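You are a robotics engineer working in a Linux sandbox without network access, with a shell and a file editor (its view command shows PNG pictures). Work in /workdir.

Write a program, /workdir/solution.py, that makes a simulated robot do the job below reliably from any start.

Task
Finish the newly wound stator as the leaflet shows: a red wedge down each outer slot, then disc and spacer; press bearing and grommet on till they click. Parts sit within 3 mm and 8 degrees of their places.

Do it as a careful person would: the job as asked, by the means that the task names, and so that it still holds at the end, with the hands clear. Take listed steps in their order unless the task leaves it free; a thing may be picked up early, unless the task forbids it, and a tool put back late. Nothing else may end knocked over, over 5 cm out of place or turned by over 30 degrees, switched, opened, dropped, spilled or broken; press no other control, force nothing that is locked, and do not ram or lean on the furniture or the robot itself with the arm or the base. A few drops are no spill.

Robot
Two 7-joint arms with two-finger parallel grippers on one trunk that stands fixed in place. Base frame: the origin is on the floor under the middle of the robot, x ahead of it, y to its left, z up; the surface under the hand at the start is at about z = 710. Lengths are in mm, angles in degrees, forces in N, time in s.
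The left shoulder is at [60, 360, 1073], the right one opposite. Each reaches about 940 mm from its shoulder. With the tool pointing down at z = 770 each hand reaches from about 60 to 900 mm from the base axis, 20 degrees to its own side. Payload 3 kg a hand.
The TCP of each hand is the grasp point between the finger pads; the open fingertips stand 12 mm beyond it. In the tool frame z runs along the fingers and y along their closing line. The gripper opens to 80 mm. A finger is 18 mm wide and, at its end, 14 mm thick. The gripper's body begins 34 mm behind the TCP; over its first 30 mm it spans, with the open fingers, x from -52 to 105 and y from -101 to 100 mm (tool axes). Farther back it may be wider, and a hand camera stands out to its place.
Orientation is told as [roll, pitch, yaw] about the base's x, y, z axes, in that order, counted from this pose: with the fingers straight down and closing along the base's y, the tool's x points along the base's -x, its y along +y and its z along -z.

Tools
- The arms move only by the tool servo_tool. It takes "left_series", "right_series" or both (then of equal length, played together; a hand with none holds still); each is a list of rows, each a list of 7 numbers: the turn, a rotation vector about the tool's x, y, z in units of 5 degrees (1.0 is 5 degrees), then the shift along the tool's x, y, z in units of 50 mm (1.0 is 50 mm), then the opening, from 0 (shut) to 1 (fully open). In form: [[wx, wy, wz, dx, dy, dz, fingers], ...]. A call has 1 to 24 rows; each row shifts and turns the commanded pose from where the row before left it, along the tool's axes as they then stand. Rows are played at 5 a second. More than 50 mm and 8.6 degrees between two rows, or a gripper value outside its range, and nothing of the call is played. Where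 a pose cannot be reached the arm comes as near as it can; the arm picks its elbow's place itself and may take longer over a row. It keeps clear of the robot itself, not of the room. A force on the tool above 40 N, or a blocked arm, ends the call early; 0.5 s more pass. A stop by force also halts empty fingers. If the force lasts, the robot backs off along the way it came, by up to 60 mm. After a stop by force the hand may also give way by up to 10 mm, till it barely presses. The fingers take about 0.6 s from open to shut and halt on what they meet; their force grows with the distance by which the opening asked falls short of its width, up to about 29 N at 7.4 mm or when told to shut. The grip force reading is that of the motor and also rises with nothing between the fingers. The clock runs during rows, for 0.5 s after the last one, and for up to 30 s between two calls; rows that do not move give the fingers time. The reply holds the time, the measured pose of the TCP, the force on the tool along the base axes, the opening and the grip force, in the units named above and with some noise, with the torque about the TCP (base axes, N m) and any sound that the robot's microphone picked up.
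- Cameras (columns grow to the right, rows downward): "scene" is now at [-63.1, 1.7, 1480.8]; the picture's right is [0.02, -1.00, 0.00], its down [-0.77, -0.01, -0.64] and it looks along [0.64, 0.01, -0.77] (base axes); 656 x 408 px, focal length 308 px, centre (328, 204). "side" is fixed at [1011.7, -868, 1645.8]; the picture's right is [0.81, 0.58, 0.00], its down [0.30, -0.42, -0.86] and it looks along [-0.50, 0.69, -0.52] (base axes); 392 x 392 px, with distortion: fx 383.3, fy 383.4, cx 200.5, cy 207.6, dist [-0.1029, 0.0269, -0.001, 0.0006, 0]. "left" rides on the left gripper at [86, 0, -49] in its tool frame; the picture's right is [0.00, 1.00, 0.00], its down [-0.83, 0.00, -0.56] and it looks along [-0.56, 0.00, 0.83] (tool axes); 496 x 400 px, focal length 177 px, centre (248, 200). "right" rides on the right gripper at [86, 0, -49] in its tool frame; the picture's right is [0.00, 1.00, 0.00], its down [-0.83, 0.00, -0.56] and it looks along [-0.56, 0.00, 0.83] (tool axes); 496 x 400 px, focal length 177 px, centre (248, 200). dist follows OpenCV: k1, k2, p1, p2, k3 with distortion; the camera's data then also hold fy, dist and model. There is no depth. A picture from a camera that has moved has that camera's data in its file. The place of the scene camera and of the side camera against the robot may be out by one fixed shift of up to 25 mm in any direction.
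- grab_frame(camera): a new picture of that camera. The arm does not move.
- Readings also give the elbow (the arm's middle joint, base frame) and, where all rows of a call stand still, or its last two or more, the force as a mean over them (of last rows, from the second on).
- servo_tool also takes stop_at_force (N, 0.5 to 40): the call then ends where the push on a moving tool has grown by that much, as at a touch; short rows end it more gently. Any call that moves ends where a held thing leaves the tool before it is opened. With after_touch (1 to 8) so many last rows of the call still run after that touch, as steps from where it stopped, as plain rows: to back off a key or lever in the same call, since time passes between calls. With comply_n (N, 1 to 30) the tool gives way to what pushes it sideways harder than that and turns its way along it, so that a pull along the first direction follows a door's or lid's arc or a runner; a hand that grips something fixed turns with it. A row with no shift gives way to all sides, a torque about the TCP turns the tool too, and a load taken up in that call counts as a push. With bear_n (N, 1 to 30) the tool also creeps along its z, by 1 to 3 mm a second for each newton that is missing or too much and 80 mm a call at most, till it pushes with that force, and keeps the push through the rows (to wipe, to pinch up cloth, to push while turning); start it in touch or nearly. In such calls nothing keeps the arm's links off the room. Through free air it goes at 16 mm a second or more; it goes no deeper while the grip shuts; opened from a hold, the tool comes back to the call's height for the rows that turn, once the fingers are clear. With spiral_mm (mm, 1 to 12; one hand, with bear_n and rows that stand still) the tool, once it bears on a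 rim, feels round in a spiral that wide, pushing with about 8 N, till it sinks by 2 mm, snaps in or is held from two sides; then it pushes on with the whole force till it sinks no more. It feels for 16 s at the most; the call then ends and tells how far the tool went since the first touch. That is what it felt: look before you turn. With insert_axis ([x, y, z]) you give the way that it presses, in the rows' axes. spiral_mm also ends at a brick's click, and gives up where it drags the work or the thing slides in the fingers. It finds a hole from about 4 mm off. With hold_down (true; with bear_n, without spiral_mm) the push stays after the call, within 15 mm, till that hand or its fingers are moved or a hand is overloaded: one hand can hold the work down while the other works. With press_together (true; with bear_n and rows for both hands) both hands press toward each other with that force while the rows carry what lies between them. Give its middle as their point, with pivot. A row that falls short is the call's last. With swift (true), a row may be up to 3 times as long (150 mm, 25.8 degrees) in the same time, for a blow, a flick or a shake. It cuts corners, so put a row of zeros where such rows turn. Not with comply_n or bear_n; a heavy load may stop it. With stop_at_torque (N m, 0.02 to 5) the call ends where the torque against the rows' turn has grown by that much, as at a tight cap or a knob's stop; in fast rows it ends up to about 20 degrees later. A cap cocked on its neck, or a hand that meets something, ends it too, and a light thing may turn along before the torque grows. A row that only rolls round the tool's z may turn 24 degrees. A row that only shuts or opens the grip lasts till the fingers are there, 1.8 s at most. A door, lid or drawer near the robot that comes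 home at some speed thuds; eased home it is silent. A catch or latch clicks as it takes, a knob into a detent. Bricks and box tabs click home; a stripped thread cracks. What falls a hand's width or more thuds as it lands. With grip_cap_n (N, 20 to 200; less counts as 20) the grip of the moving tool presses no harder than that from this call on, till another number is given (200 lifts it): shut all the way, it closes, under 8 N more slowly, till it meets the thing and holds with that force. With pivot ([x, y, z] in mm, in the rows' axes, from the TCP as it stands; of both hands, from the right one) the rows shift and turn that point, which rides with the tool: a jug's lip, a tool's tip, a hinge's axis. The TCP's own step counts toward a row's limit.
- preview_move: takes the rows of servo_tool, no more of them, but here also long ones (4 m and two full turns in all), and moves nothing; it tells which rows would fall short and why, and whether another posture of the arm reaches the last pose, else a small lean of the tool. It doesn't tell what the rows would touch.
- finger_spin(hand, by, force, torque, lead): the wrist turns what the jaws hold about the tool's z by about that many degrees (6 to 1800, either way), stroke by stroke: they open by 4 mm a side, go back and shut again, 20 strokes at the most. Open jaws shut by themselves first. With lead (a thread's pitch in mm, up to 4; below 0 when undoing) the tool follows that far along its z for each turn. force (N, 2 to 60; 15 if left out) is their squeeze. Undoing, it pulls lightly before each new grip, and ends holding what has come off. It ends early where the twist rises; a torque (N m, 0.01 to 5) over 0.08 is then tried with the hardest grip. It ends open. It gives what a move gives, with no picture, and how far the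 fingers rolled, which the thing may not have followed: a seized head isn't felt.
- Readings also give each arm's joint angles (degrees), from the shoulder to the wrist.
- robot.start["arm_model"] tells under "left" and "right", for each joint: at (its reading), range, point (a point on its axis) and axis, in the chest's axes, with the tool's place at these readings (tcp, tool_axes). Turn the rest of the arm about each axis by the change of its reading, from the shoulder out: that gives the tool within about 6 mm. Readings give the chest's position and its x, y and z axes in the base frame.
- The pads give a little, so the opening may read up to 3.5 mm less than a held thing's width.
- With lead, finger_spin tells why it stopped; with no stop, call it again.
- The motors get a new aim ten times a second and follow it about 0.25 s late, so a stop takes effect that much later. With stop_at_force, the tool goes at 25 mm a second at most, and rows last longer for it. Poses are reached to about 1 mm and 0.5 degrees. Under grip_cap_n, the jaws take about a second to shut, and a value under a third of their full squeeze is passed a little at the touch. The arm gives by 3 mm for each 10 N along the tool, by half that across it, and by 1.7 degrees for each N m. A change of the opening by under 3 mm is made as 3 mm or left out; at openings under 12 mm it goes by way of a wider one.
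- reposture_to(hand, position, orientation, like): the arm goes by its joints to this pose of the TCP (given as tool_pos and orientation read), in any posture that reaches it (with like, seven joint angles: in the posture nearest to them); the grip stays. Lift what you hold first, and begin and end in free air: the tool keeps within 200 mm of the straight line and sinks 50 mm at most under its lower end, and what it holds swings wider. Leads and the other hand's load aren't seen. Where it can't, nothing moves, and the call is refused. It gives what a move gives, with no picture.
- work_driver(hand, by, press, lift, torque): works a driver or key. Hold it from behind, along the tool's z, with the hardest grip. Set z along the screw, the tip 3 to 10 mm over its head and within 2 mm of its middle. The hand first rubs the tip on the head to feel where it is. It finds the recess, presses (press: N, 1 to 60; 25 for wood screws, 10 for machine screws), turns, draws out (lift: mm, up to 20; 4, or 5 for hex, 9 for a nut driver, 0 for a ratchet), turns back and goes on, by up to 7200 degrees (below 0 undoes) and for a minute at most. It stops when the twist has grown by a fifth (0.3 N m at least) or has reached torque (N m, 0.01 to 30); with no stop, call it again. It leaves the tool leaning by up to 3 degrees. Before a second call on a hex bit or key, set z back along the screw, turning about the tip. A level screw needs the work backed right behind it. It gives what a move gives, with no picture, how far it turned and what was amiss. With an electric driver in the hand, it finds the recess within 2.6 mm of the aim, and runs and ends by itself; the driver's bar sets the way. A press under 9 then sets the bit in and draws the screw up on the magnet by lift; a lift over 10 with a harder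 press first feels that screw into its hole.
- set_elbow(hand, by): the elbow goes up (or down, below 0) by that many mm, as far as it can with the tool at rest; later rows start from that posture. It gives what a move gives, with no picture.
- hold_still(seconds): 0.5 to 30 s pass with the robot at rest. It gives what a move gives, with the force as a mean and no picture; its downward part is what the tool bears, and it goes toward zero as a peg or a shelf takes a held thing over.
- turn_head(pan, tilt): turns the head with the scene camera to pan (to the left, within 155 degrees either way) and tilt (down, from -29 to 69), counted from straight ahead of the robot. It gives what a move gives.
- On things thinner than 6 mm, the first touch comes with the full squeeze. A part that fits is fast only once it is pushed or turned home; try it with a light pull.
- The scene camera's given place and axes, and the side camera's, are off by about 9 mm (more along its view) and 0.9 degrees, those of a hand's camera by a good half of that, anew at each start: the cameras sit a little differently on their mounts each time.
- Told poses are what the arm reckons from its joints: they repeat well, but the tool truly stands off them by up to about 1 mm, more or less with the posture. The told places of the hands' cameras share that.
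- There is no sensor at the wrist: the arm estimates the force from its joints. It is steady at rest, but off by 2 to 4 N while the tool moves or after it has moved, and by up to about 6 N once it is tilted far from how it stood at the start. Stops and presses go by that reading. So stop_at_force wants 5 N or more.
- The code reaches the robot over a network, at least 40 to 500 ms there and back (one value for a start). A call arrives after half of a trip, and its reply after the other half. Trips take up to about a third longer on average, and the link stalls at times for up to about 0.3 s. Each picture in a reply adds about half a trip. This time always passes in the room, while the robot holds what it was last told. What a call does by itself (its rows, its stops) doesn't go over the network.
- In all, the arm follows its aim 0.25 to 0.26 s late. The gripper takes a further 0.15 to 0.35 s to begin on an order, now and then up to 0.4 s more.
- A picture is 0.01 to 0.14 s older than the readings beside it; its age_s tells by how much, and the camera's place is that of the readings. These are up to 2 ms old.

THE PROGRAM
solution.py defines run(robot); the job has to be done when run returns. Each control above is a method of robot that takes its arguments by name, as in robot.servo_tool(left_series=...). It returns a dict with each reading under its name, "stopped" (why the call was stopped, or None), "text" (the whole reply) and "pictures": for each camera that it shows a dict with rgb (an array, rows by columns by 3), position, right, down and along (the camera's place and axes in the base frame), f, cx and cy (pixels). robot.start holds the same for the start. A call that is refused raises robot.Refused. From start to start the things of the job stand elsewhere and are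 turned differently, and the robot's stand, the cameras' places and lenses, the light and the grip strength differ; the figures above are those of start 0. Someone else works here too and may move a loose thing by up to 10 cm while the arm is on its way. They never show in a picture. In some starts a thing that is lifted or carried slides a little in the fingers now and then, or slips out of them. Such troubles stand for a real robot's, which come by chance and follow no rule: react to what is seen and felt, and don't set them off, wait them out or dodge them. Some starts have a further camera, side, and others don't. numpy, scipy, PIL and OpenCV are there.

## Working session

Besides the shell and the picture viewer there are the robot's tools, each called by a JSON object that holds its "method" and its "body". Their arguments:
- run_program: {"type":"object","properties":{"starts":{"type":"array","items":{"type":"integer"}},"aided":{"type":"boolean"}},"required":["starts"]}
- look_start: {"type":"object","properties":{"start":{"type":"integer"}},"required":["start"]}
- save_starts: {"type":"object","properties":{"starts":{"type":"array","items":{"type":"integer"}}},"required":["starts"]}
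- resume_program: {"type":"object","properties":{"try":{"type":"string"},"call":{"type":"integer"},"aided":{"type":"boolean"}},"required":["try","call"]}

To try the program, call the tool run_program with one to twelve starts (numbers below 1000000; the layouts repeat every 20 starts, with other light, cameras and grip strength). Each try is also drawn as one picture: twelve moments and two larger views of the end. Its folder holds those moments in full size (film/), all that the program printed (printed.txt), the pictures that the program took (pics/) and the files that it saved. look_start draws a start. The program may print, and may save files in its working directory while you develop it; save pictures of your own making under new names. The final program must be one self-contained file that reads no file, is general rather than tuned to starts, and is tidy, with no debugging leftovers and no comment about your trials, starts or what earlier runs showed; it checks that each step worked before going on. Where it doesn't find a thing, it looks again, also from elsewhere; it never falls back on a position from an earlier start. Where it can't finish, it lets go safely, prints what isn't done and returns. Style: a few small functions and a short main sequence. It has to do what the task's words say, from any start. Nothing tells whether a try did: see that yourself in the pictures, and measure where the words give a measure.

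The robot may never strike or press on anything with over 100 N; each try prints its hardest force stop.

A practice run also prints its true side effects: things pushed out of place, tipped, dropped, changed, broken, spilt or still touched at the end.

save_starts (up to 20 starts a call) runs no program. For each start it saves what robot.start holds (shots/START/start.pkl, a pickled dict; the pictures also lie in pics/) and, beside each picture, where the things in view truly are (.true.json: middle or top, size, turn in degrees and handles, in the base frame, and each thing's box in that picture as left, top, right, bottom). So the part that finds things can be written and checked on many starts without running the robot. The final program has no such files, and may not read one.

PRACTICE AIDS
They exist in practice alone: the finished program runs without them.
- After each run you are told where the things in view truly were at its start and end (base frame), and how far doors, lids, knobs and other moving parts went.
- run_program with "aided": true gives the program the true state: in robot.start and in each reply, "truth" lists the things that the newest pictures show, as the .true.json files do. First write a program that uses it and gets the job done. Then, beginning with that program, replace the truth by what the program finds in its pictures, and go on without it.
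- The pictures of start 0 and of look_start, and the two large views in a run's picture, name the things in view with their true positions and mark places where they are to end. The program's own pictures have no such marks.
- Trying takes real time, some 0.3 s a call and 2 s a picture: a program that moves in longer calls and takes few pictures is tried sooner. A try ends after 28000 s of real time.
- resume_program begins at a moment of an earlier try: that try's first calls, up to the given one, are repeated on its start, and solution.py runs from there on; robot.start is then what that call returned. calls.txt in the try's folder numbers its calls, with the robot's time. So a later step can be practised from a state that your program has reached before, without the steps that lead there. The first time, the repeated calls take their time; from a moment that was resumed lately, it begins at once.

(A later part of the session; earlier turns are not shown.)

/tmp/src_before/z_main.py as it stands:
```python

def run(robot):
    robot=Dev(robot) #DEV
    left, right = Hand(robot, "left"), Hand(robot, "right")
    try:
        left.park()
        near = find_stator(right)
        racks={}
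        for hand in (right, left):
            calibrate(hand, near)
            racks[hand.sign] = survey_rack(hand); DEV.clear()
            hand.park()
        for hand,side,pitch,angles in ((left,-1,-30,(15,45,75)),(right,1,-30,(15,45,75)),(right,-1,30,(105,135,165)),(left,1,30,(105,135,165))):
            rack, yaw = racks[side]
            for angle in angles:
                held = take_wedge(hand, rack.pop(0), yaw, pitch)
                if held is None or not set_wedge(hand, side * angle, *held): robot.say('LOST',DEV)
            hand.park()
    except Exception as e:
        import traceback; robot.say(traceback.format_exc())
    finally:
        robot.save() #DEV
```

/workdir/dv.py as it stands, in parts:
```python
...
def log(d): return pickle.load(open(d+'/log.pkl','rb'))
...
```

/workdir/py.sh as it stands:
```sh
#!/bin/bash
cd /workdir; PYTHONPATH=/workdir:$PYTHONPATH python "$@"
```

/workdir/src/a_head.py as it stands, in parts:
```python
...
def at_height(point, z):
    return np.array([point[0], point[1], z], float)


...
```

```bash
cd /workdir/src; cat f_wedge.py g_room.py m_hand.py n_setup.py
```

```text
# ---------------------------------------------------------------- seeing wedges

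def wedge_corners(centre, axes, low=-17.0, high=17.0):
    """Corners of a wedge between two stations of its length; the axes are width, thickness, length."""
    stations = [low, *(s for s in (-14, 14) if low < s < high), high]
    taper = np.interp(stations, [-17, -14, 14, 17], [0.63, 1, 1, 0.63])
    local = [(4 * t * a, t * b, s) for s, t in zip(stations, taper) for a in (-1, 1) for b in (-1, 1)]
    return centre + np.array(local) @ axes.T


def standing(yaw):
    """Axes of an upright wedge whose width lies along the given heading."""
    return np.stack([heading(yaw), heading(yaw + 90), UP], 1)


def outline_distance(view, corners, pixels):
    """Signed pixel distance from the outline of a convex body."""
    lines = ConvexHull(view.project(corners)).equations
    return (pixels @ lines[:, :2].T + lines[:, 2]).max(1)


def fit_red(views, shape, slack, window=None, border=4):
    """Fit a red convex body, shape(x) -> corners, with x within about its slack. Gives x and the match (0 to 1).

    Only pixels round window(x) count, if that is given."""
    window = window or shape
    x, count = np.zeros(len(slack)), len(slack)
    for _ in range(2):
        patches = []
        for view in views:
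            pixel = view.project(window(x))
            low = np.clip(pixel.min(0) - border, 0, np.array(view.rgb.shape[1::-1]) - 3).astype(int)
            high = np.clip(pixel.max(0) + border + 1, low + 3, view.rgb.shape[1::-1]).astype(int)
            rows, cols = np.mgrid[low[1]:high[1], low[0]:high[0]].reshape(2, -1)
            pixels = np.stack([cols, rows], 1) + 0.5
            near = outline_distance(view, window(x), pixels) < border
            if near.sum() < 12:
                return x, 0.0
            patches.append((view, pixels[near], np.maximum(redness(view.rgb[rows[near], cols[near]].astype(float)), 0)))
        seen = np.concatenate([red for _, _, red in patches])

        def drawn(x):
            return np.concatenate([expit(-outline_distance(v, shape(x), p) / 0.45) for v, p, _ in patches])

        fit = least_squares(lambda p: np.r_[p[count] * drawn(p[:count]) - seen, 0.1 * p[:count] / slack], np.r_[x, 0.5])
        x = fit.x[:count]
    match = np.corrcoef(drawn(x), seen + 1e-6 * np.arange(len(seen)) / len(seen))[0, 1]
    return x, match * min(1.0, fit.x[count] / 0.2)


def fit_racked(views, guess, yaw):
    """Middle and axes of a wedge that stands in a rack near the guess, or None."""
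    guess = at_height(guess, BOARD + 17)

    def pose(x):
        return guess + x[:3], standing(yaw) @ turn([x[3], x[4], 0])

    x, match = fit_red(views, lambda x: wedge_corners(*pose(x), low=-5), [4, 4, 0.3, 1, 0.7])
    DEV.append(('rack',round(match,2),x[2:])) #DEV
    return pose(x) if match > 0.7 else None


def spot_racked(views, near, allowed):
    """Middles of the wedges that stand in a rack round a point."""
    grid = level_grid(at_height(near, BOARD + 17), 150, 180, 1.0)
    votes = [np.mean([view.sample(np.maximum(redness(view.rgb.astype(np.float32)), 0), grid + h * UP)
                      for h in (-2, 2, 6, 10, 14)], 0) * view.shows(grid) for view in views]
    votes = cv2.GaussianBlur(np.min(votes, 0), (0, 0), 1) * allowed(grid)
    tops = np.argwhere((votes >= cv2.dilate(votes, np.ones((25, 25)))) & (votes > 0.08))
    found = [fit_racked(views, grid[i], 0.0) for i in sorted(map(tuple, tops), key=lambda i: -votes[i])[:12]]
    return [pose[0] for pose in found if pose]


def fit_tip(view, tip, axes, sliding):
    """Where the lower end of a held wedge really is, or None if it can't be made out.

    One picture doesn't give the depth, so the end is sought across the wedge and along one more direction."""
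    stations, across = np.arange(-14.0, 8, 0.25), np.arange(-1.0, 1.1, 0.5)
    strip = tip + stations[:, None, None] * axes[:, 2] + across[:, None] * axes[:, 1]
    run = np.cumsum(redness(view.sample(view.rgb, strip)).max(1)[::-1] - 0.15)[::-1]
    rough = stations[np.argmax(run)]
    basis = np.stack([axes[:, 1], sliding], 1)
    gain = np.ptp(view.project(np.array([tip, tip + axes[:, 2]]))[:, 1]) / np.diff(view.project(np.array([tip - sliding, tip]))[:, 1])[0]
    best = (0.6, None)
    for start in {0.0, gain * (rough + 2) if rough < -6 else 0.0}:
        centre = tip + 17 * axes[:, 2] + start * sliding
        x, match = fit_red([view], lambda x: wedge_corners(centre + basis @ x, axes), [2, 2],
                           window=lambda x: wedge_corners(centre + basis @ x, axes, high=-9))
        DEV.append(('held',round(match,2))) #DEV
        if match > best[0]:
            best = match, centre + basis @ x - 17 * axes[:, 2]
    return best[1]


def fit_flat(views, guess):
    """The pose of a wedge that lies near the guess."""
    headings = np.arange(0.0, 180, 10)
    lines = guess + np.arange(-16.0, 17, 2)[:, None, None] * heading(headings)
    yaw = headings[np.argmax(sum(redness(view.sample(view.rgb, lines)).sum(0) for view in views))]

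    def pose(x):
        return guess + x[:3], np.stack([heading(yaw + 90), UP, heading(yaw)], 1) @ turn(x[3:])

    x, match = fit_red(views, lambda x: wedge_corners(*pose(x)), [6, 6, 4, 8, 15, 2], border=7)
    centre, axes = pose(x)
    return Place(centre, axes[:, 1], match - 0.4, axes[:, 2])


def height_in_slot(views, mouth, yaw):
    """How far the wedge in a slot stands above its seat, or None if the slot is empty."""
    centre, axes = at_height(mouth, WEDGE.seat), standing(yaw)
    x, match = fit_red(views, lambda x: wedge_corners(centre + x, axes, low=2 - min(x[2], 12)), [1, 1, 6],
                       window=lambda x: wedge_corners(centre + x, axes, low=10))
    DEV.append(('%.2f'%match,'%.1f,'%x[2])) #DEV
    return x[2] if match > 0.4 else None


# ---------------------------------------------------------------- keeping clear of things

def box_points(*spans):
    return np.stack(np.meshgrid(*(np.linspace(a, b, 2 + int(abs(b - a) / 9)) for a, b in spans)), -1).reshape(-1, 3)


FINGERTIP = np.array([0.0, 0.0, 12.0])
GRIPPER = np.concatenate([box_points((-20, 20), (-101, 101), (-90, -34)),     # body
                          box_points((-32, 32), (-65, 65), (-130, -65)),      # wrist
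                          box_points((-52, -31), (-16, 16), (-85, -43)),      # plug
                          box_points((20, 105), (-25, 25), (-70, -34))])      # camera


class Bench:
    """What stands on the table: the stator on its block, the leaflet behind it, and a rack on either side."""

    def __init__(self, middle):
        self.middle = at_height(middle, 0)
        self.racks = {}    # side: middle and heading
        self.wedges = {}   # side: the wedges that are left in its rack, nearest to the stator first

    def distance(self, points):
        """Rough distance of points from these things."""
        x, y, z = np.moveaxis(points - self.middle, -1, 0)
        r = np.hypot(x, y)
        distances = [np.max([np.abs(x) - 70, np.abs(y) - 70, z - BLOCK], 0),
                     np.maximum(r - 66, z - FACE - np.where(r > 58, 16, 5)),
                     np.maximum(r - 8, z - SHAFT_END),
                     np.max([0.866 * (91 - x) + 0.5 * (z - TABLE), np.abs(y - 52) - 210, z - 976], 0)]
        for middle, yaw in self.racks.values():
            across, along = (np.abs((points - middle) @ heading(yaw + a)) for a in (0, 90))
            distances.append(np.max([across - 12, along - 93, z - RACK], 0))
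        return np.min(distances, 0)

    def clearance(self, pos, axes, opening):
        fingers = [box_points((-9, 9), (s * opening / 2, s * (opening / 2 + 14)), (-34, 12)) for s in (-1, 1)]
        return self.distance(pos + np.vstack([GRIPPER, *fingers]) @ axes.T).min()

    def may_lie(self, points, floor, views):
        """At which points a part could lie on a floor of this height and show in all views."""
        seen = np.all([self.distance(points + t * unit(view.origin - points)) > -1 for view in views for t in (0, 40, 80)], 0)
        if floor < RACK:
            return seen
        return seen & (self.distance(points * [1, 1, 0] + (floor - 2) * UP) < 0) & (points[..., 0] < self.middle[0] + 70)


# ---------------------------------------------------------------- moving

class Unfinished(Exception):
    """A step that could not be done."""


class Slipped(Exception):
    """The thing in the fingers has left them."""


class Hand:
    """One arm with its gripper and camera."""

    def __init__(self, robot, side):
        self.robot, self.side, self.reading = robot, side, robot.start
        self.sign = 1 if side == "left" else -1
        self.opening = float(np.clip(self.width, 0, 80))
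        told = robot.start["pictures"][side]
        self.mount = np.r_[self.axes.T @ (told["position"] - self.pos),
                           turn_vector(self.axes.T @ np.stack([told["right"], told["down"], told["along"]], 1))]
        self.other = None    # the other hand
        self.clicked = False
        self.stator = None   # pose of the stator's face as this hand last measured it

    @property
    def pos(self):
        return np.array(self.reading[self.side + "_tool_pos"])

    @property
    def axes(self):
        return tool_axes(*self.reading[self.side + "_orientation"][::-1])

    @property
    def width(self):
        return self.reading[self.side + "_grip_width"]

    @property
    def tip(self):
        return self.pos + self.axes @ FINGERTIP

    def play(self, steps, **options):
        """Play steps of (turn, shift) in the tool's axes. True if they ran to their end."""
        rows = [[*map(float, np.r_[np.asarray(w) / 5, np.asarray(d) / 50]), self.opening / 80] for w, d in steps]
        for first in range(0, len(rows), 24):
            self.reading = self.robot.servo_tool(**{self.side + "_series": rows[first:first + 24]}, **options)
            self.clicked |= any(line.startswith("heard") and ("snap" in line or "click" in line)
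                                for line in self.reading["text"].splitlines())
            if "held thing left" in self.reading["text"]:
                self.grip(self.width + 8)
                raise Slipped
            if self.reading["stopped"]:
                return False
        return True

    def steps(self, poses, stride):
        """Steps that lead in straight lines through poses of (position, axes)."""
        steps, pos, axes = [], self.pos, self.axes
        for to_pos, to_axes in poses:
            spin = turn_vector(axes.T @ to_axes)
            count = int(np.ceil(max(np.linalg.norm(to_pos - pos) / stride, np.linalg.norm(spin) / 8, 1)))
            steps += [(spin / count, (axes @ turn(spin * i / count)).T @ (to_pos - pos) / count) for i in range(count)]
            pos, axes = to_pos, to_axes
        return steps

    def move(self, pos, axes=None, stride=40, **options):
        return self.play(self.steps([(pos, self.axes if axes is None else axes)], stride), **options)

    def stay(self, rows, **options):
        return self.play([(np.zeros(3), np.zeros(3))] * rows, **options)

    def feel_down(self, z, stride=2):
        """Lower the fingertips to a height, or until they touch something. True if they got there."""
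        return self.move(self.pos + (z - self.tip[2]) * UP, stride=stride, stop_at_force=5)

    def travel(self, pos, axes, over=870.0):
        """Up to a safe height, across and down, with the other hand out of the way."""
        self.other.park()
        over = max(over, pos[2])
        for _ in range(2):
            poses = [(at_height(self.pos, over), self.axes)] if self.pos[2] < over - 3 else []
            poses += [(at_height(pos, over), axes)] + ([(pos, axes)] if pos[2] < over - 1 else [])
            self.play(self.steps(poses, 40))
            if np.linalg.norm(self.pos - pos) < 5 and np.linalg.norm(turn_vector(axes.T @ self.axes)) < 3:
                return
            self.robot.say('TRAVEL FAILED',pos,self.pos,self.reading['stopped'],self.reading[self.side+'_joint angles']) #DEV
            self.park()
        raise Unfinished(f"the {self.side} hand could not get to {np.round(pos)}")

    def settle(self, point, target, axes, tolerance):
        """Bring a point (tool frame) onto a level target, within a tolerance across and along the closing line.

        The arm lands up to 0.5 mm off its aim; a short wiggle draws that error anew."""
        across = unit(axes[:, 1] * [1, 1, 0])
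        frame = np.stack([np.cross(across, UP), across])
        for attempt in range(12):
            error = target - self.pos - self.axes @ point
            if (np.abs(frame @ error) < np.array(tolerance) * (1 + attempt / 12)).all() and abs(error[2]) < 1:
                break
            goal = target - axes @ point
            self.play(self.steps([(goal + 2.2 * heading(137.0 * attempt), axes), (goal, axes)], 40))
        DEV.append(('settle',attempt)) #DEV

    def grip(self, opening):
        """Set the opening in mm and wait for the fingers."""
        self.opening = opening
        self.stay(4)

    def look(self):
        picture = self.robot.grab_frame(camera=self.side)["pictures"][self.side]
        self.robot.log(self) #DEV
        return View(picture, (self.pos, self.axes), self.mount)

    def park(self):
        """Out of the other hand's way, and back into the arm's plain posture."""
        rest = [590, 560 * self.sign, 1000]
        if np.linalg.norm(self.pos - rest) > 20:
            self.move(at_height(self.pos, max(self.pos[2], 950)))
            self.reading = self.robot.reposture_to(hand=self.side, position=rest, orientation=[0, 0, 0],
                                                   like=[-20, 10, 0, 120, 0, 50, -20])


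# ---------------------------------------------------------------- getting to know the bench

def find_stator(hand):
    """Rough middle of the stator's face, looked for from several places."""
    for x, y in ((560, 0), (560, 130), (560, -130), (450, 0), (660, 0), (450, 200), (450, -200)):
        hand.travel(np.array([x, y, 1030.0]), tool_axes(), over=1000)
        view = hand.look()
        pose, score = spot_face(view, hand.pos, 170, 1.5)
        if score > 0.42:
            return at_height(view.on_level(view.project(pose[:3]), FACE), FACE)
    raise Unfinished("the stator was not found")


def calibrate(hand, near):
    """Find how the hand's camera really sits, and with it the stator's pose."""
    for extra in (0, 20, 40):
        views = []
        for yaw, pitch, ahead, aside, z in ((0, 0, 15, 55, 880), (0, 0, 15, -55, 880), (-70, 0, 15, 0, 865), (-70, 30, 50, 0, 875),
                                            (0, -20, 10, 0, 890), (70, 30, 50, 0, 875), (70, 0, 15, 0, 865)):
            hand.travel(at_height(near + ahead * heading(yaw) + [0, aside, 0], z + extra), tool_axes(yaw, pitch), over=865)
            views.append(hand.look())
        solved = solve_mount(views, hand.mount, near)
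        if solved:
            hand.mount, hand.stator = solved
            hand.robot.say(hand.side,hand.mount,hand.stator) #DEV
            return
    raise Unfinished(f"the {hand.side} camera could not be calibrated")


def measure_stator(hand, view, covered=0.0):
    """Update the hand's idea of the stator's pose from a close picture; the stator can turn on its block."""
    for guess in (lambda: hand.stator, lambda: respot(view, hand.stator)):
        pose, _, count = fit_face(view, guess(), [3, 3, 0.4, 0.05, 0.05, 3], covered=covered)
        DEV.append(('face',count)) #DEV
        if count > (35 if covered else 60):
            hand.stator = np.r_[pose[:3], 0, 0, pose[5]]
            return


def respot(view, old):
    """A fresh rough pose, with the turn kept nearest to the old one."""
    pose = spot_face(view, old[:3], 30, 0.8)[0]
    return np.r_[view.on_level(view.project(pose[:3]), old[2]), 0, 0, old[5] + (pose[5] - old[5] + 30) % 60 - 30]


def look_twice(hand, point, z=880):
    """Two pictures of the surroundings of a point, from either side of it."""
    views = []
    for aside in sorted((-45, 45), key=lambda y: abs(point[1] + y - hand.pos[1])):
        hand.travel(at_height(point + [10, aside, 0], z), tool_axes())
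        views.append(hand.look())
    return views


def survey_rack(hand, bench, side):
    """Find the wedges that stand in the rack on one side, and with them the rack."""
    for ahead in (0, -70, 60):
        near = bench.middle + [ahead, side * 210, 0]
        found = spot_racked(look_twice(hand, near), near - [30, 0, 0],
                            lambda p: (bench.distance(p) > 3) & (side * (p - bench.middle)[..., 1] > 0))
        bench.wedges[side] = sorted(found, key=lambda p: side * p[1])
        if len(found) > 1:
            dx, dy = side * (bench.wedges[side][-1] - bench.wedges[side][0])[:2]
            yaw = np.degrees(np.arctan2(-dx, dy))
            bench.racks[side] = bench.wedges[side][-1] - 80 * side * heading(yaw + 90), yaw
        if found:
            return
```

```bash
cd /workdir/src; cat p_fetch.py q_wedges.py r_rings.py z_main.py; cat ../dev_tail.py ../dv.py ../nt.sh
```

```text
# ---------------------------------------------------------------- fetching a loose part

SEARCH = ((0, 210), (60, 270), (-110, 170), (-100, 20), (-20, 390), (-190, 280), (-200, 60))   # ahead and outward of the stator


def fit_loose(views, part, guess, quick=False):
    return fit_flat(views, guess) if part is WEDGE else fit_ring(views, part, guess, quick)


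def search(hand, bench, part):
    """Yields places where the part may lie, each with the hand that saw it; looks farther and farther round."""
    for ahead, aside in SEARCH:
        for seeker in (hand, hand.other):
            near = bench.middle + [ahead, seeker.sign * aside, 0]
            views = look_twice(seeker, near)
            spots = colour_spots(views, part, near, lambda points, floor: bench.may_lie(points, floor, views))
            places = sorted((fit_loose(views, part, spot, quick=True) for spot in spots), key=lambda p: -p.score)
            hand.robot.say(' survey',part.name,*['%.2f%s'%(p.score,(p.centre-bench.middle).round()) for p in places[:4]]) #DEV
            yield from ((seeker, place.centre) for place in places[:3] if place.score > 0.08)


def grasp_point(part, place, axes):
    """Where the fingertips go. A flat wedge is taken by the end that lies toward the camera."""
    point = place.centre + 14 * place.along * np.sign(place.along @ axes[:, 0])
    return point + (part.height / 2 - part.overlap if lies_level(place) else -2.5) * UP


def best_grasp(hand, bench, part, place, blocked):
    """Tool axes with room for the hand and its closing line square to the part, unlike those that were blocked."""
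    def merit(yaw, pitch):
        axes = tool_axes(yaw, pitch)
        room = bench.clearance(grasp_point(part, place, axes) - axes @ FINGERTIP, axes, hand.opening)
        askew = abs(axes[:, 1] @ place.along) + (0 if lies_level(place) else abs(axes[:, 1] @ place.axis))
        repeats = sum(abs(axes[:, 1] @ other[:, 1]) > 0.85 for other in blocked)
        return min(room, 6) - 40 * askew - 10 * repeats - pitch / 4 - abs(yaw) / 150 + axes[:, 0] @ hand.axes[:, 0] / 2

    choices = [(-hand.sign * yaw, pitch) for yaw in range(-75, 101, 5) for pitch in (0, 15)]
    return tool_axes(*max(choices, key=lambda choice: merit(*choice)))


def inspect(hand, bench, part, guess, axes):
    """The pose of the part from three close pictures; the hand ends above it."""
    above, ahead, views = guess - 55 * axes[:, 2], -unit(axes[:, 0] * [1, 1, 0]), []
    aside = max((side * 55 * axes[:, 1] for side in (-1, 1)), key=lambda d: bench.clearance(above + d, axes, hand.opening))
    for pos in (above + 75 * ahead + 15 * UP, above + aside, above):
        while bench.clearance(pos, axes, hand.opening) < 5:
            pos = pos + 10 * UP
        hand.travel(pos, axes)
        views.append(hand.look())
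    place = fit_loose(views, part, guess)
    hand.robot.note(' inspect '+part.name,place.centre,part.name,hand,'score %.2f'%place.score,place.axis*10,hand.reading[hand.side+'_orientation']) #DEV
    return place


def pick(hand, bench, part, guess):
    """Look closely and take the part. Gives its pose in the tool's frame, or None."""
    place, blocked = Place(guess, UP, 0.0), []
    for _ in range(6):
        hand.opening = (2 * part.radius if part is DISC and place.axis[2] < 0.7 else part.grip) + 11
        axes = best_grasp(hand, bench, part, place, blocked)
        if not place.score or np.linalg.norm(turn_vector(axes.T @ hand.axes)) > 12:
            place = inspect(hand, bench, part, place.centre, axes)
            if place.score < 0.17:
                return None
            continue
        point = grasp_point(part, place, axes)
        hand.move(at_height(point, max(point[2] + 16, RACK + 6)) - axes @ FINGERTIP, axes, stride=15, stop_at_force=8)
        hand.settle(FINGERTIP, at_height(point, hand.tip[2]), axes, (0.6, 0.6))
        hand.feel_down(point[2])
        hand.robot.say(' down',hand.tip-point,'room %.0f'%bench.clearance(hand.pos,axes,hand.opening),DEV) #DEV
        if hand.tip[2] < point[2] + max(2.5, part.overlap - 3.5):
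            return close_on(hand, part, place)
        blocked.append(axes)
        hand.move(hand.pos + 40 * UP)
    return None


def close_on(hand, part, place):
    """Shut the fingers and lift. Gives the part's pose in the tool's frame, or None if it isn't between them."""
    opening = hand.opening
    hand.grip(0)
    axis = np.sign(place.axis[2]) * UP if lies_level(place) else place.axis
    held = Place(hand.axes.T @ (place.centre - hand.pos) * [1, 0, 1], unit(hand.axes.T @ axis * [1, 0, 1]), place.score)
    hand.robot.say(' grip',hand.width,held.centre) #DEV
    if hand.width < 0.2 * part.grip:
        hand.grip(opening)
        held = None
    hand.move(hand.pos + 24 * UP, stride=8)
    return held


def level_pitch(held):
    """The tool's pitch at which the held part lies as level as the table's nearness allows."""
    return max(range(-15, 41), key=lambda pitch: abs(tool_axes(0, pitch)[2] @ held.axis))


def hand_over(giver, bench, part, held):
    """Pass a ring that is upside down to the other hand, which meets it head on. Gives its pose in that hand."""
    taker, meeting = giver.other, np.array([550.0, 0.0, 1020.0])
    axes = tool_axes(90 * giver.sign, 90 + level_pitch(held))
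    giver.park()
    giver.travel(meeting - axes @ held.centre, axes)
    taken = FINGERTIP + [0, 0, part.height / 2 - part.overlap]
    axes, taker.opening = tool_axes(0, 0, -90 * taker.sign), part.grip + 14
    taker.move(meeting - axes @ (taken + [0, 0, 60]), axes)
    taker.move(meeting - axes @ (taken + [0, 0, 14]), axes)
    centre = giver.pos + giver.axes @ held.centre
    taker.settle(taken + [0, 0, 14], centre, axes, (0.6, 0.6))
    taker.move(centre - axes @ taken, axes, stride=3, stop_at_force=8)
    taker.grip(0)
    taker.look(); taker.robot.note(' handover',centre,part.name,taker,taker.pos+taker.axes@taken-centre,taker.width,giver.width,taker.reading[taker.side+'_force']) #DEV
    if taker.width < 0.4 * part.grip:
        taker.grip(part.grip + 14)
        taker.move(taker.pos - 80 * axes[:, 2])
        return giver, held
    giver.grip(2 * part.radius + 14)
    giver.move(giver.pos - 80 * giver.axes[:, 2], stride=15)
    return taker, Place(taken, -UP, held.score)


def lay_down(hand, bench, held, side):
    """Set the held part on the free table in front of a board. Gives the place."""
    spot, axes = bench.middle + [-145, 150 * side, TABLE + 6], tool_axes(0, level_pitch(held))
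    hand.travel(spot + 30 * UP - axes @ held.centre, axes)
    hand.feel_down(TABLE - 2)
    hand.robot.say(' laid',hand.tip) #DEV
    hand.grip(min(hand.width + 24, 80))
    hand.move(hand.pos + 40 * UP, stride=15)
    return spot


def fetch(hand, bench, part, guesses=()):
    """Find the part and take it level and right side up. Gives the hand that holds it and its pose in that hand."""
    for hand, guess in chain(guesses, search(hand, bench, part)):
        for _ in range(4):
            held = pick(hand, bench, part, guess)
            if held is None:
                break
            upward = hand.axes[2] @ held.axis
            if upward > 0.995 and (part is not WEDGE or hand.width > 5 and level_pitch(held) == 0):
                return hand, held
            if upward < -0.995:
                hand, held = hand_over(hand, bench, part, held)
            guess = lay_down(hand, bench, held, hand.sign)
    raise Unfinished(f"the {part.name} was not found, or could not be picked up")


# ---------------------------------------------------------------- wedges

SLOT_RADIUS = 62.0
SLOTS = (-15, -45, -75, 15, 45, 75, -165, -135, -105, 165, 135, 105)   # the far six, then the near six


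def slot_pose(hand, angle):
    """Mouth of the slot at this angle of the stator, and the heading of its width."""
    return hand.stator[:3] + SLOT_RADIUS * heading(angle + hand.stator[5]), angle + hand.stator[5] - 90 * np.sign(angle)


def draw_wedge(hand, guess, yaw, pitch):
    """Draw a wedge from the rack. Gives its lower end and its axes in the tool's frame, or None.

    The hand leans, so that it can hold the wedge deep and still pass the shaft."""
    axes, reach = tool_axes(yaw, pitch), 13.5 * UP + 7 * np.sign(pitch) * heading(yaw)
    outward = np.sign(guess[1] - hand.stator[1]) * heading(yaw + 90)
    hand.opening = 16
    hand.travel(guess + reach + 50 * UP + 60 * outward, axes)
    views = [hand.look()]
    hand.move(guess + reach + 35 * UP, axes)
    seen = fit_racked(views + [hand.look()], guess, yaw)
    if seen is None:
        return None
    wedge, lean = seen
    hand.settle(-axes.T @ reach, wedge + 10 * lean[:, 2] + 10 * UP, axes, (0.7, 0.4))
    if not hand.move(at_height(hand.pos, wedge[2] + reach[2]), axes, stride=5, stop_at_force=8):
        hand.move(hand.pos + 40 * UP)
        return None
    hand.grip(0)
    tip = hand.axes.T @ (wedge - 17 * lean[:, 2] - hand.pos) * [1, 0, 1]
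    gripped = 0.5 < hand.width < 3.5
    hand.robot.note('take',wedge,'red wedge',hand,hand.width,DEV,np.array(hand.reading[hand.side+'_joint angles']).round()) #DEV
    if not gripped:
        hand.grip(16)
    hand.move(hand.pos + 18 * UP, axes, stride=6)
    return (tip, axes.T @ standing(yaw)) if gripped else None


def get_wedge(hand, bench, angle):
    """A wedge for a slot: the next from the rack on its side, else one that lies about.

    Gives the hand that holds it, and its lower end and its axes in the tool's frame."""
    side, far = np.sign(angle), abs(angle) < 90
    own = hand if hand.sign == side else hand.other
    hand = own.other if far else own
    for _ in range(4):
        if not bench.wedges[side]:
            survey_rack(own, bench, side)
        if not bench.wedges[side]:
            break
        held = draw_wedge(hand, bench.wedges[side].pop(0), bench.racks[side][1], -30 if far else 30)
        if held:
            return hand, *held
        bench.wedges[side] = []
    for _ in range(3):
        hand, held = fetch(own, bench, WEDGE)
        if hand is own:
            hand.park()
            return hand, np.array([held.centre[0] - 17, 0, 11]), np.array([[0, 0, 1], [-side, 0, 0], [0, -side, 0]])
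        lay_down(hand, bench, held, own.sign)
    raise Unfinished("a wedge could not be picked up")


def watch_tip(hand, view, tip, wedge_axes):
    """The lower end of a wedge that is held by its faces, as the picture shows it; it may have slid."""
    axes, expected = hand.axes @ wedge_axes, hand.pos + hand.axes @ tip
    from_above = wedge_axes[0, 2] > 0
    seen = fit_tip(view, expected, axes, axes[:, 0] if from_above else UP)
    if seen is None:
        return tip
    hand.robot.note('  slid %s'%(axes.T@(seen-expected)),seen+17*UP,'red wedge',hand,DEV,frame=axes) #DEV
    if abs(seen[2] - expected[2]) < 4:
        seen[2] = expected[2]
    return hand.axes.T @ (seen - hand.pos)


def set_wedge(hand, tip, wedge_axes, angle):
    """Guide the held wedge into a slot and let it slide home."""
    for outward, sideways in ((0, 0), (0, 0), (0.7, 0), (-0.7, 0), (0.4, 1.3), (0.4, -1.3), (1.4, 0), (-1.4, 0), (0.2, 2.5), (0.2, -2.5)):
        mouth, yaw = slot_pose(hand, angle)
        axes = standing(yaw) @ wedge_axes.T
        hand.travel(mouth + 25 * UP - axes @ tip, axes)
        if hand.width < 0.5:
            raise Slipped
        view = hand.look()
        measure_stator(hand, view)
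        if hand.width < 4:
            tip = watch_tip(hand, view, tip, wedge_axes)
        mouth, yaw = slot_pose(hand, angle)
        axes = standing(yaw) @ wedge_axes.T
        mouth += outward * unit(mouth - hand.stator[:3]) + sideways * heading(yaw)
        hand.move(mouth + 8 * UP - axes @ tip, axes, stride=20)
        hand.settle(tip, mouth + 8 * UP, axes, (0.4, 0.3))
        hand.move(at_height(hand.pos, mouth[2] + 22.5), axes, stride=1.5, stop_at_force=5)
        depth = mouth[2] - (hand.pos + hand.axes @ tip)[2]
        hand.robot.say('  slot',angle,'depth %.1f'%depth,standing(yaw).T@(hand.pos + hand.axes @ tip-mouth),hand.stator[[0,1,2,5]],DEV,np.array(hand.reading[hand.side+'_joint angles']).round()) #DEV
        if depth > 4:
            hand.grip(hand.width + 12)
            hand.move(hand.pos + 40 * UP, axes, stride=15)
            return
    raise Unfinished("a wedge does not go into its slot")


def push_wedge(hand, bench, angle):
    """Push a wedge that stands too high down its slot with the shut fingertips."""
    low = slot_pose(hand, angle)[0] + 28 * UP
    hand.opening = 0
    hand.travel(low + 35 * UP, max((tool_axes(yaw) for yaw in (0, -60, 60)), key=lambda axes: bench.clearance(low + 20 * UP, axes, 0)))
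    hand.feel_down(FACE + 15)
    hand.stay(8, bear_n=12)
    hand.move(hand.pos + 40 * UP)


def empty_slots(hand, bench):
    """Look at all slots, push home what stands too high, and give the slots that lack a wedge."""
    for _ in range(3):
        hand.opening = 60
        views = look_twice(hand, bench.middle + [10, 0, 0])
        measure_stator(hand, views[-1])
        heights = {angle: height_in_slot(views, *slot_pose(hand, angle)) for angle in SLOTS}
        hand.robot.say('slots',DEV) #DEV
        proud = [angle for angle, height in heights.items() if height is not None and height > 2.5]
        if not proud:
            break
        for angle in proud:
            push_wedge(hand, bench, angle)
    return [angle for angle, height in heights.items() if height is None]


def fit_wedges(hand, bench):
    empty = SLOTS
    for _ in range(8):
        try:
            for angle in [a for a in empty if (abs(a) < 90) == (abs(empty[0]) < 90)]:
                set_wedge(*get_wedge(hand, bench, angle), angle)
        except Slipped:
            hand.robot.say('SLIPPED') #DEV
            pass
        empty = empty_slots(hand, bench)
        if not empty:
            return
    raise Unfinished(f"{len(empty)} slots still lack a wedge")


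# ---------------------------------------------------------------- rings on the shaft

LOWEST_TIP = SHAFT_END - 45   # fingertips round the shaft; any lower and the gripper's body would meet its end


def sits_true(hand, view, part, held):
    """Whether the ring still sits in the fingers as it was taken."""
    expected = hand.pos + hand.axes @ held.centre
    seen = fit_part([view], part, expected, UP, [2, 0.5, 1], 8)
    hand.robot.note(' held %s'%(seen.centre-expected),expected,part.name,hand,'score %.2f'%seen.score,seen.axis*57,hand.width,hand.stator,DEV) #DEV
    return seen.score < 0.2 or (lies_level(seen) and level_distance(seen.centre, expected) < 3.5)


def thread_ring(hand, part, held):
    """Guide the held ring onto the shaft, follow it down as far as the hand can and let go. False if it is still held."""
    axes = tool_axes(0, level_pitch(held))
    bottom = held.centre - part.height / 2 * held.axis
    lowest = {BEARING.name: LOWEST_TIP + 9, GROMMET.name: SHAFT_END - 1}.get(part.name, LOWEST_TIP)
    for _ in range(2):
        hand.travel(at_height(hand.stator, SHAFT_END + 15) - axes @ bottom, axes)
        if hand.width < 5:
            raise Slipped
        view = hand.look()
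        measure_stator(hand, view, covered=30)
        if not sits_true(hand, view, part, held):
            return False
        hand.move(at_height(hand.stator, SHAFT_END + 3) - axes @ bottom, axes, stride=20)
        if part in (DISC, SPACER):
            hand.feel_down(lowest + 5, stride=4)
        hand.settle(bottom, at_height(hand.stator, (hand.pos + hand.axes @ bottom)[2])+ERR(part), axes, (0.3, 0.3))
        hand.feel_down(lowest)
        hand.look(); hand.robot.note(' lowered',hand.pos+hand.axes@held.centre,part.name,hand,hand.pos+hand.axes@bottom-at_height(hand.stator,0),hand.width,DEV) #DEV
        if (hand.pos + hand.axes @ bottom)[2] > SHAFT_END - 3:
            hand.stay(2, bear_n=7, spiral_mm=4, insert_axis=[float(c) for c in -hand.axes[2]])
            if hand.tip[2] > lowest + 2:
                hand.feel_down(lowest)
            hand.look(); hand.robot.note(' spiral',hand.pos+hand.axes@held.centre,part.name,hand,hand.pos+hand.axes@bottom-at_height(hand.stator,0),hand.width,DEV) #DEV
        if hand.tip[2] < lowest + (3 if part is GROMMET else 20):
            hand.grip(part.grip + 12)
            hand.move(at_height(hand.pos, 870), stride=15)
            return True
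        hand.move(at_height(hand.pos, 870), stride=5)
    return False


def recentre(hand, part, yaw, z):
    """Pinch a ring that hangs on the shaft and let go again; that sets it straight along the closing line."""
    hand.opening = part.grip + 14
    hand.travel(at_height(hand.stator, 870), tool_axes(yaw))
    hand.feel_down(z + 8, stride=4)
    hand.settle(FINGERTIP, at_height(hand.stator, hand.tip[2]), tool_axes(yaw), (0.6, 0.25))
    hand.feel_down(z)
    hand.grip(0)
    hand.robot.say(' recentre',yaw,hand.tip,hand.width) #DEV
    hand.grip(part.grip + 14)
    hand.move(at_height(hand.pos, 870), stride=15)


def seat_loose_ring(hand, part):
    """See to it that the disc or spacer has slid down over the shaft's shoulder. False if it isn't on the shaft."""
    for attempt in range(7):
        hand.opening = 60
        views = look_twice(hand, hand.stator[:3], 870)
        places = [fit_part(views, part, at_height(hand.stator, z), UP, [1, 1, 2], lean)
                  for z, lean in ((part.seat, 2), (SHOULDER + 3, 10), (SHAFT_END + 3, 10))]
        place = max(places, key=lambda p: p.score)
        hand.robot.note(' seat',place.centre,part.name,hand,['%.2f'%p.score for p in places],'%.2f'%own_colour(views, part, place)) #DEV
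        if place.score < 0.05 or own_colour(views, part, place) < part.pale:
            return False
        if place.centre[2] < part.seat + 3:
            return True
        recentre(hand, part, 0 if attempt % 2 else -90 * hand.sign, max(LOWEST_TIP, place.centre[2] - 1))
    raise Unfinished(f"the {part.name} does not slide down")


def press_ring(hand, part):
    """Press the bearing or grommet on until it clicks. False if it isn't on the shaft."""
    top = part.seat + part.height / 2
    for attempt in range(5):
        axes = tool_axes(-90 * hand.sign if attempt % 2 else 0)
        hand.opening = 18.5 if part is BEARING else 0
        hand.travel(at_height(hand.stator, 870), axes)
        hand.settle(FINGERTIP, at_height(hand.stator, hand.tip[2]), axes, (0.6, 0.5))
        hand.feel_down(top - 5, stride=3)
        height = hand.tip[2]
        hand.robot.say(' press touch',hand.tip-at_height(hand.stator,top)) #DEV
        for force in (14, 22, 30) if top - 2.5 < height < top + 4 else ():
            if not hand.clicked:
                hand.stay(10, bear_n=force)
                hand.robot.say('  bear',force,hand.tip-at_height(hand.stator,top),hand.reading[hand.side+'_force']) #DEV
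        hand.move(at_height(hand.pos, 870), stride=10)
        if hand.clicked or height < top - 2.5:
            return hand.clicked
        if height > top + 4:
            recentre(hand, part, 0 if attempt % 2 else -90 * hand.sign, height - 7)
    raise Unfinished(f"the {part.name} did not click")


def fit_ring_on(hand, bench, part):
    hand.clicked = hand.other.clicked = False
    guesses = []
    for _ in range(7):
        try:
            hand, held = fetch(hand, bench, part, guesses)
            if not thread_ring(hand, part, held):
                guesses = [(hand, lay_down(hand, bench, held, hand.sign))]
                continue
        except Slipped:
            hand.robot.say('SLIPPED') #DEV
            pass
        if (seat_loose_ring if part in (DISC, SPACER) else press_ring)(hand, part):
            return
    raise Unfinished(f"the {part.name} did not stay on the shaft")


# ---------------------------------------------------------------- the job

def run(robot):
    robot=Dev(robot) #DEV
    left, right = Hand(robot, "left"), Hand(robot, "right")
    left.other, right.other = right, left
    try:
        right.park()
        bench = Bench(find_stator(right))
        for hand in (right, left):
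            calibrate(hand, bench.middle)
            bench.middle = at_height(hand.stator, 0)
            survey_rack(hand, bench, hand.sign)
            DEV.clear() #DEV
        if WEDGES: #DEV
         fit_wedges(left, bench)
        for hand, part in ((left, DISC), (left, SPACER), (right, BEARING), (right, GROMMET)):
            fit_ring_on(hand, bench, part)
        right.park(); left.park()
    except Exception as e:
        import traceback; robot.say(traceback.format_exc())
    finally:
        robot.save() #DEV


import pickle
np.set_printoptions(suppress=True,precision=1,linewidth=250)
class Dev:
    def __init__(s,r): s.r=r; s.L=[]; s.last=r.start; s.Refused=r.Refused; s.start=r.start; s.truth=r.start.get('truth'); s.n=0; s.f=open('notes.txt','w'); s.C=[]
    def __getattr__(s,k):
        f=getattr(s.r,k)
        def g(**kw):
            r=f(**kw); s.last=r; s.n+=1
            if k=='grab_frame': s.truth=r.get('truth')
            else: s.C.append((s.n,k,{a:b for a,b in kw.items() if 'series' not in a},{a:b for a,b in r.items() if a not in('pictures','truth')}))
            x=[l for l in r['text'].split('\n') if any(w in l for w in ('sound','click','thud','crack','heard','left the','short','microphone'))]
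            if x: s.say('#%d'%s.n,x)
            return r
        return g
    def say(s,*x):
        print(*[' '.join(' '.join(map(str,e)) for e in y) if y is DEV else y for y in x],file=s.f,flush=True)
        if any(y is DEV for y in x): DEV.clear()
    def log(s,h): s.L.append(dict(cam=h.side,pic=s.last['pictures'][h.side],last={k:v for k,v in h.reading.items() if k not in('pictures','truth')},truth=s.truth,trim=h.mount,stator=h.stator,n=s.n))
    def note(s,tag,p,name,h,*x,frame=np.eye(3)):
        T=[t for t in s.truth or [] if name in t['name'] and 'board' not in t['name']]; o=''
        if T and p is not None: t=min(T,key=lambda t:np.linalg.norm(t['centre']-p)); o='true-seen %s tilt %s'%((t['centre']-p)@frame,t['tilt'])
        s.say(tag,'#%d/%d'%(s.n,len(s.L)-1),p,o,*x)
    def save(s): pickle.dump(s.L,open('log.pkl','wb')); pickle.dump(s.C,open('calls.pkl','wb'))
import glob,pickle,time,numpy as np
from PIL import Image
np.set_printoptions(suppress=True,precision=2,linewidth=200)
for _f in sorted(glob.glob('/workdir/src/[a-z]_*.py')): exec(compile(open(_f).read(),_f,'exec'))
def log(d): return pickle.load(open(d+'/log.pkl','rb'))
def tru(L,name):
    o={}
    for l in L:
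        for t in l['truth'] or []:
            if name in t['name']: o[tuple(t['centre'])]=t
    return list(o.values())
def show(ims,cols,f='/tmp/m.png'):
    h=max(i.shape[0] for i in ims); w=max(i.shape[1] for i in ims)
    W=np.zeros((h*((len(ims)+cols-1)//cols),w*cols,3),np.uint8)
    for k,i in enumerate(ims):
        i=np.clip(i,0,255); W[k//cols*h:k//cols*h+i.shape[0],k%cols*w:k%cols*w+i.shape[1]]=i if i.ndim==3 else i[...,None]
    Image.fromarray(W).save(f)
D13=[f'runs/013_start{s}' for s in (1,2,3,4,6,7,8,9,12,18,19)]
def V(l,trim=None):
    h=l['cam']; r=l['last']
    return View(l['pic'],(np.array(r[h+'_tool_pos']),tool_axes(*r[h+'_orientation'][::-1])),l['trim'] if trim is None else trim)
def crop(v,p,half=45,k=4):
    u=v.project(p).astype(int)
    im=np.pad(v.rgb,((200,200),(200,200),(0,0)))[u[1]+200-half:u[1]+200+half,u[0]+200-half:u[0]+200+half]
    return cv2.resize(im,None,fx=k,fy=k,interpolation=cv2.INTER_CUBIC)
#!/bin/bash
# compact notes
sed 's/#\([0-9]*\)\/\([0-9]*\) \[[^]]*\]/#\1\/\2/; s/true-seen/t-s/; s/\. / /g; s/\.\]/]/g' $1 | grep -v "^  done" | tr -s ' ' | cut -c1-${2:-170}
```

```bash
cd /workdir; ls runs | tail -15; for s in 19 3; do echo == $s; ./nt.sh runs/020_start$s/notes.txt 200 | grep -E "held|lowered|spiral|seat|recentre"; done; cat runs/020_start19/pics/../calls.txt | tail -5
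```

```text
016_start3
016_start49
016_start5
017_start1
017_start2
017_start6
018_start2
018_start22
018_start4
019_start1
019_start4
019_start6
020_start19
020_start3
020_start6
== 19
 held [ 0.4 -0.1 -0.6] #61/24 t-s [-0.7 -0.5 0.6] tilt 1 score 0.23 [-0.8 -0.6 57 ] 25.7 [565.3 0.8 767.6 0 0 -0.1] face 88
 lowered #66/25 t-s [-0.4 -0.3 -0.3] tilt 1 [ 1.2 -1.5 788.3] 25.7 err [ 1.1 -1 ] settle 1
 seat #72/27 t-s [ 0.3 -1.2 -0.6] tilt 18 ['0.05', '0.27', '-0.16'] 0.15
 recentre -90 [564 0.5 794.3] 17.7
 seat #83/29 t-s [ 0.9 -0.4 -1.6] tilt 18 ['0.01', '0.29', '-0.09'] 0.15
 recentre 0 [565.7 0 796.3] 14.9
 seat #97/31 t-s [-0.2 -0.3 -0.1] tilt 0 ['0.36', '0.07', '-0.32'] 0.14
 held [ 0.1 0.3 -0.4] #113/37 t-s [-0.2 -0.3 0.9] tilt 0 score 0.50 [-1.5 -0.2 57 ] 27.3 [565.1 0.4 767.5 0 0 -0 ] face 88
 lowered #118/38 t-s [-0.2 -0.5 0.6] tilt 0 [ -0.9 1 788.4] 27.3 err [-1.2 1 ] settle 1
 seat #124/40 t-s [-0 -0.2 -0.6] tilt 19 ['0.33', '0.40', '-0.04'] 0.24
 recentre -90 [566.2 0.9 793.4] 18.6
 seat #135/42 t-s [ 0.1 -0.9 -0.6] tilt 19 ['0.30', '0.40', '-0.07'] 0.24
 recentre 0 [565.7 -0 794.4] 18.0
 seat #146/44 t-s [-0.3 -0.3 0.8] tilt 20 ['0.16', '0.32', '-0.02'] 0.20
 recentre -90 [565 -0.6 796.2] 17.7
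 seat #158/46 t-s [-0.2 -0.5 -0.2] tilt 19 ['0.27', '0.45', '-0.04'] 0.25
 recentre 0 [565.6 0.4 794.6] 18.0
 seat #168/48 t-s [-0.3 -0.4 0.5] tilt 20 ['0.23', '0.31', '-0.06'] 0.21
 recentre -90 [564 -0.2 795.5] 18.0
 seat #179/50 t-s [-1.1 0.8 2.1] tilt 19 ['0.30', '0.40', '0.01'] 0.24
 recentre 0 [566.4 1 794.4] 18.3
 seat #192/52 t-s [-0.6 0.2 0.4] tilt 19 ['0.23', '0.29', '-0.10'] 0.11
 hand, held = fetch(hand, bench, part, guesses)
== 3
 held [-0.4 0.2 -0.3] #62/24 t-s [-0.3 0.3 -0.9] tilt 0 score 0.24 [-1.2 1.9 57 ] 25.6 [515.5 99.8 768.6 0 0 0.1] face 87
 lowered #69/25 t-s [-0.5 -0.4 -1.7] tilt 0 [ 0 1.5 789.7] 25.6 err [-0.5 1.4] settle 3
 seat #75/27 t-s [-0 0.5 -0.9] tilt 0 ['0.25', '0.00', '-0.03'] 0.14
 held [ 1.1 0.1 -0 ] #91/33 t-s [-0.7 0.1 0.2] tilt 0 score 0.37 [-1.6 -1.1 57 ] 27.5 [515.3 99.6 768.5 0 0 0.1] face 86
 lowered #96/34 t-s [-0.2 0.1 -0.5] tilt 1 [ -1 -0.8 788.5] 27.5 err [-1.1 -1.1] settle 1
 seat #102/36 t-s [-0.2 0.2 -1.1] tilt 18 ['0.28', '0.37', '0.13'] 0.26
 recentre -90 [516.5 99.6 794.8] 18.2
 seat #113/38 t-s [ 0.1 0.4 -1.8] tilt 20 ['0.34', '0.43', '0.07'] 0.30
 recentre 0 [515.7 99.6 793.5] 27.2
 seat #127/40 t-s [-0.1 0.3 -1.2] tilt 20 ['0.28', '0.43', '0.10'] 0.29
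 recentre -90 [515.9 99.7 794.2] 18.2
 seat #142/42 t-s [-0.8 0.4 -1.1] tilt 20 ['0.27', '0.42', '0.14'] 0.29
 recentre 0 [515.3 99.6 793.1] 27.5
 seat #152/44 t-s [ 0 0.5 -1.9] tilt 20 ['0.24', '0.40', '0.12'] 0.29
 recentre -90 [515.6 99.2 793.7] 18.2
 seat #164/46 t-s [ 0.2 0.6 -2.1] tilt 20 ['0.26', '0.43', '0.09'] 0.30
 recentre 0 [515.6 99.4 792.9] 27.5
 seat #177/48 t-s [-0.6 0.4 -0.4] tilt 20 ['0.29', '0.44', '0.10'] 0.29
 recentre -90 [515.5 99.8 793.1] 18.9
 if (seat_loose_ring if part in (DISC, SPACER) else press_ring)(hand, part):
 File "solution.py", line 1110, in seat_loose_ring
270 539.3 s reposture_to
271 543.6 s servo_tool
272 544.0 s grab_frame
273 545.7 s servo_tool
274 546.1 s grab_frame
```

```bash
cd /workdir; cat > /tmp/a.py <<'E'
from dv import *
for d in ['runs/020_start19','runs/020_start3']:
    L=log(d)
    for i,l in enumerate(L):
        T=[t for t in l['truth'] or [] if 'spacer' in t['name'] or 'disc' in t['name']]
        for t in T:
            if t['centre'][2]>765 and t['centre'][2]<800: print(d,i,t['name'],np.array(t['centre'])-at_height(l['stator'],0),t['tilt'],{k:v for k,v in t.items() if k not in('name','centre','tilt','box')} if i%10==0 else '')
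E
./py.sh /tmp/a.py | cut -c1-330 | tail -70
```

```text
runs/020_start19 65 brass spacer [ -3.1    3.56 789.  ] 19 
runs/020_start19 66 green insulating disc [ -3.1    1.56 773.  ] 0 
runs/020_start19 66 brass spacer [ -3.1    3.56 789.  ] 19 
runs/020_start19 67 green insulating disc [ -2.94   2.32 773.  ] 0 
runs/020_start19 67 brass spacer [ -2.94   4.32 789.  ] 19 
runs/020_start19 68 green insulating disc [ -2.94   2.32 773.  ] 0 
runs/020_start19 68 brass spacer [ -2.94   4.32 789.  ] 19 
runs/020_start19 69 green insulating disc [ -3.1    1.56 773.  ] 0 
runs/020_start19 69 brass spacer [ -3.1    3.56 789.  ] 19 
runs/020_start19 70 green insulating disc [ -3.1    1.56 773.  ] 0 {'size': [56.0, 56.0, 10.0], 'yaw': -86.0, 'foot_top_z': [768.0, 778.0]}
runs/020_start19 70 brass spacer [ -3.1    3.56 789.  ] 19 {'size': [29.0, 29.0, 10.0], 'yaw': -125.0, 'foot_top_z': [778.0, 801.0]}
runs/020_start19 71 green insulating disc [ -2.94   2.32 773.  ] 0 
runs/020_start19 71 brass spacer [ -2.94   4.32 789.  ] 19 
runs/020_start19 72 green insulating disc [ -2.94   2.32 773.  ] 0 
runs/020_start19 72 brass spacer [ -2.94   4.32 789.  ] 19 
runs/020_start19 73 green insulating disc [ -3.1    1.56 773.  ] 0 
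runs/020_start19 73 brass spacer [ -3.1    3.56 789.  ] 19 
runs/020_start19 74 green insulating disc [ -3.1    1.56 773.  ] 0 
runs/020_start19 74 brass spacer [ -3.1    3.56 789.  ] 19 
runs/020_start19 75 green insulating disc [ -2.94   2.32 773.  ] 0 
runs/020_start19 75 brass spacer [ -2.94   4.32 789.  ] 19 
runs/020_start19 76 green insulating disc [ -2.94   2.32 773.  ] 0 
runs/020_start19 76 brass spacer [ -2.94   4.32 789.  ] 19 
runs/020_start19 77 green insulating disc [ -3.1    1.56 773.  ] 0 
runs/020_start19 77 brass spacer [ -3.1    3.56 789.  ] 19 
runs/020_start19 78 green insulating disc [ -3.1    1.56 773.  ] 0 
runs/020_start19 78 brass spacer [ -3.1    3.56 789.  ] 19 
runs/020_start19 79 green insulating disc [ -2.94   2.32 773.  ] 0 
runs/020_start19 79 brass spacer [ -2.94   4.32 789.  ] 19 
runs/020_start19 80 green insulating disc [ -2.94   2.32 773.  ] 0 {'size': [56.0, 56.0, 10.0], 'yaw': -86.0, 'foot_top_z': [768.0, 778.0]}
runs/020_start19 80 brass spacer [ -2.94   4.32 789.  ] 19 {'size': [29.0, 29.0, 10.0], 'yaw': -125.0, 'foot_top_z': [778.0, 801.0]}
runs/020_start3 25 green insulating disc [ -0.46   1.16 793.  ] 0 
runs/020_start3 26 green insulating disc [ -0.46   0.16 773.  ] 0 
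runs/020_start3 27 green insulating disc [ -0.46   0.16 773.  ] 0 
runs/020_start3 28 green insulating disc [ -0.46   0.16 773.  ] 0 
runs/020_start3 29 green insulating disc [ -0.46   0.16 773.  ] 0 
runs/020_start3 30 green insulating disc [ -0.46   0.16 773.  ] 0 {'size': [56.0, 56.0, 10.0], 'yaw': -89.0, 'foot_top_z': [768.0, 778.0]}
runs/020_start3 31 green insulating disc [ -0.46   0.16 773.  ] 0 
runs/020_start3 32 green insulating disc [ -0.46   0.16 773.  ] 0 
runs/020_start3 33 green insulating disc [ -0.46   0.16 773.  ] 0 
runs/020_start3 34 green insulating disc [ -0.26   0.35 773.  ] 0 
runs/020_start3 34 brass spacer [ -1.26  -0.65 793.  ] 1 
runs/020_start3 35 green insulating disc [ -0.26   0.35 773.  ] 0 
runs/020_start3 35 brass spacer [ -1.26  -0.65 789.  ] 18 
runs/020_start3 36 green insulating disc [ -0.26   0.35 773.  ] 0 
runs/020_start3 36 brass spacer [ -1.26  -0.65 789.  ] 18 
runs/020_start3 37 green insulating disc [ -1.26   0.35 773.  ] 0 
runs/020_start3 37 brass spacer [ -2.26   0.35 789.  ] 20 
runs/020_start3 38 green insulating disc [ -1.26   0.35 773.  ] 0 
runs/020_start3 38 brass spacer [ -2.26   0.35 789.  ] 20 
runs/020_start3 39 green insulating disc [ -1.26   0.35 773.  ] 0 
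runs/020_start3 39 brass spacer [ -2.26   0.35 789.  ] 20 
runs/020_start3 40 green insulating disc [ -1.26   0.35 773.  ] 0 {'size': [56.0, 56.0, 10.0], 'yaw': -89.0, 'foot_top_z': [768.0, 778.0]}
runs/020_start3 40 brass spacer [ -2.26   0.35 789.  ] 20 {'size': [29.0, 29.0, 10.0], 'yaw': 55.0, 'foot_top_z': [778.0, 801.0]}
runs/020_start3 41 green insulating disc [ -1.26   0.35 773.  ] 0 
runs/020_start3 41 brass spacer [ -3.26   0.35 789.  ] 20 
runs/020_start3 42 green insulating disc [ -1.26   0.35 773.  ] 0 
runs/020_start3 42 brass spacer [ -3.26   0.35 789.  ] 20 
runs/020_start3 43 green insulating disc [ -1.26   0.35 773.  ] 0 
runs/020_start3 43 brass spacer [ -3.26   0.35 789.  ] 20 
runs/020_start3 44 green insulating disc [ -1.26   0.35 773.  ] 0 
runs/020_start3 44 brass spacer [ -3.26   0.35 789.  ] 20 
runs/020_start3 45 green insulating disc [ -2.26   0.35 773.  ] 0 
runs/020_start3 45 brass spacer [ -3.26   0.35 789.  ] 20 
runs/020_start3 46 green insulating disc [ -2.26   0.35 773.  ] 0 
runs/020_start3 46 brass spacer [ -3.26   0.35 789.  ] 20 
runs/020_start3 47 green insulating disc [ -2.26   0.35 773.  ] 0 
runs/020_start3 47 brass spacer [ -3.26   0.35 789.  ] 20 
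runs/020_start3 48 green insulating disc [ -2.26   0.35 773.  ] 0 
runs/020_start3 48 brass spacer [ -3.26   0.35 789.  ] 20 
```

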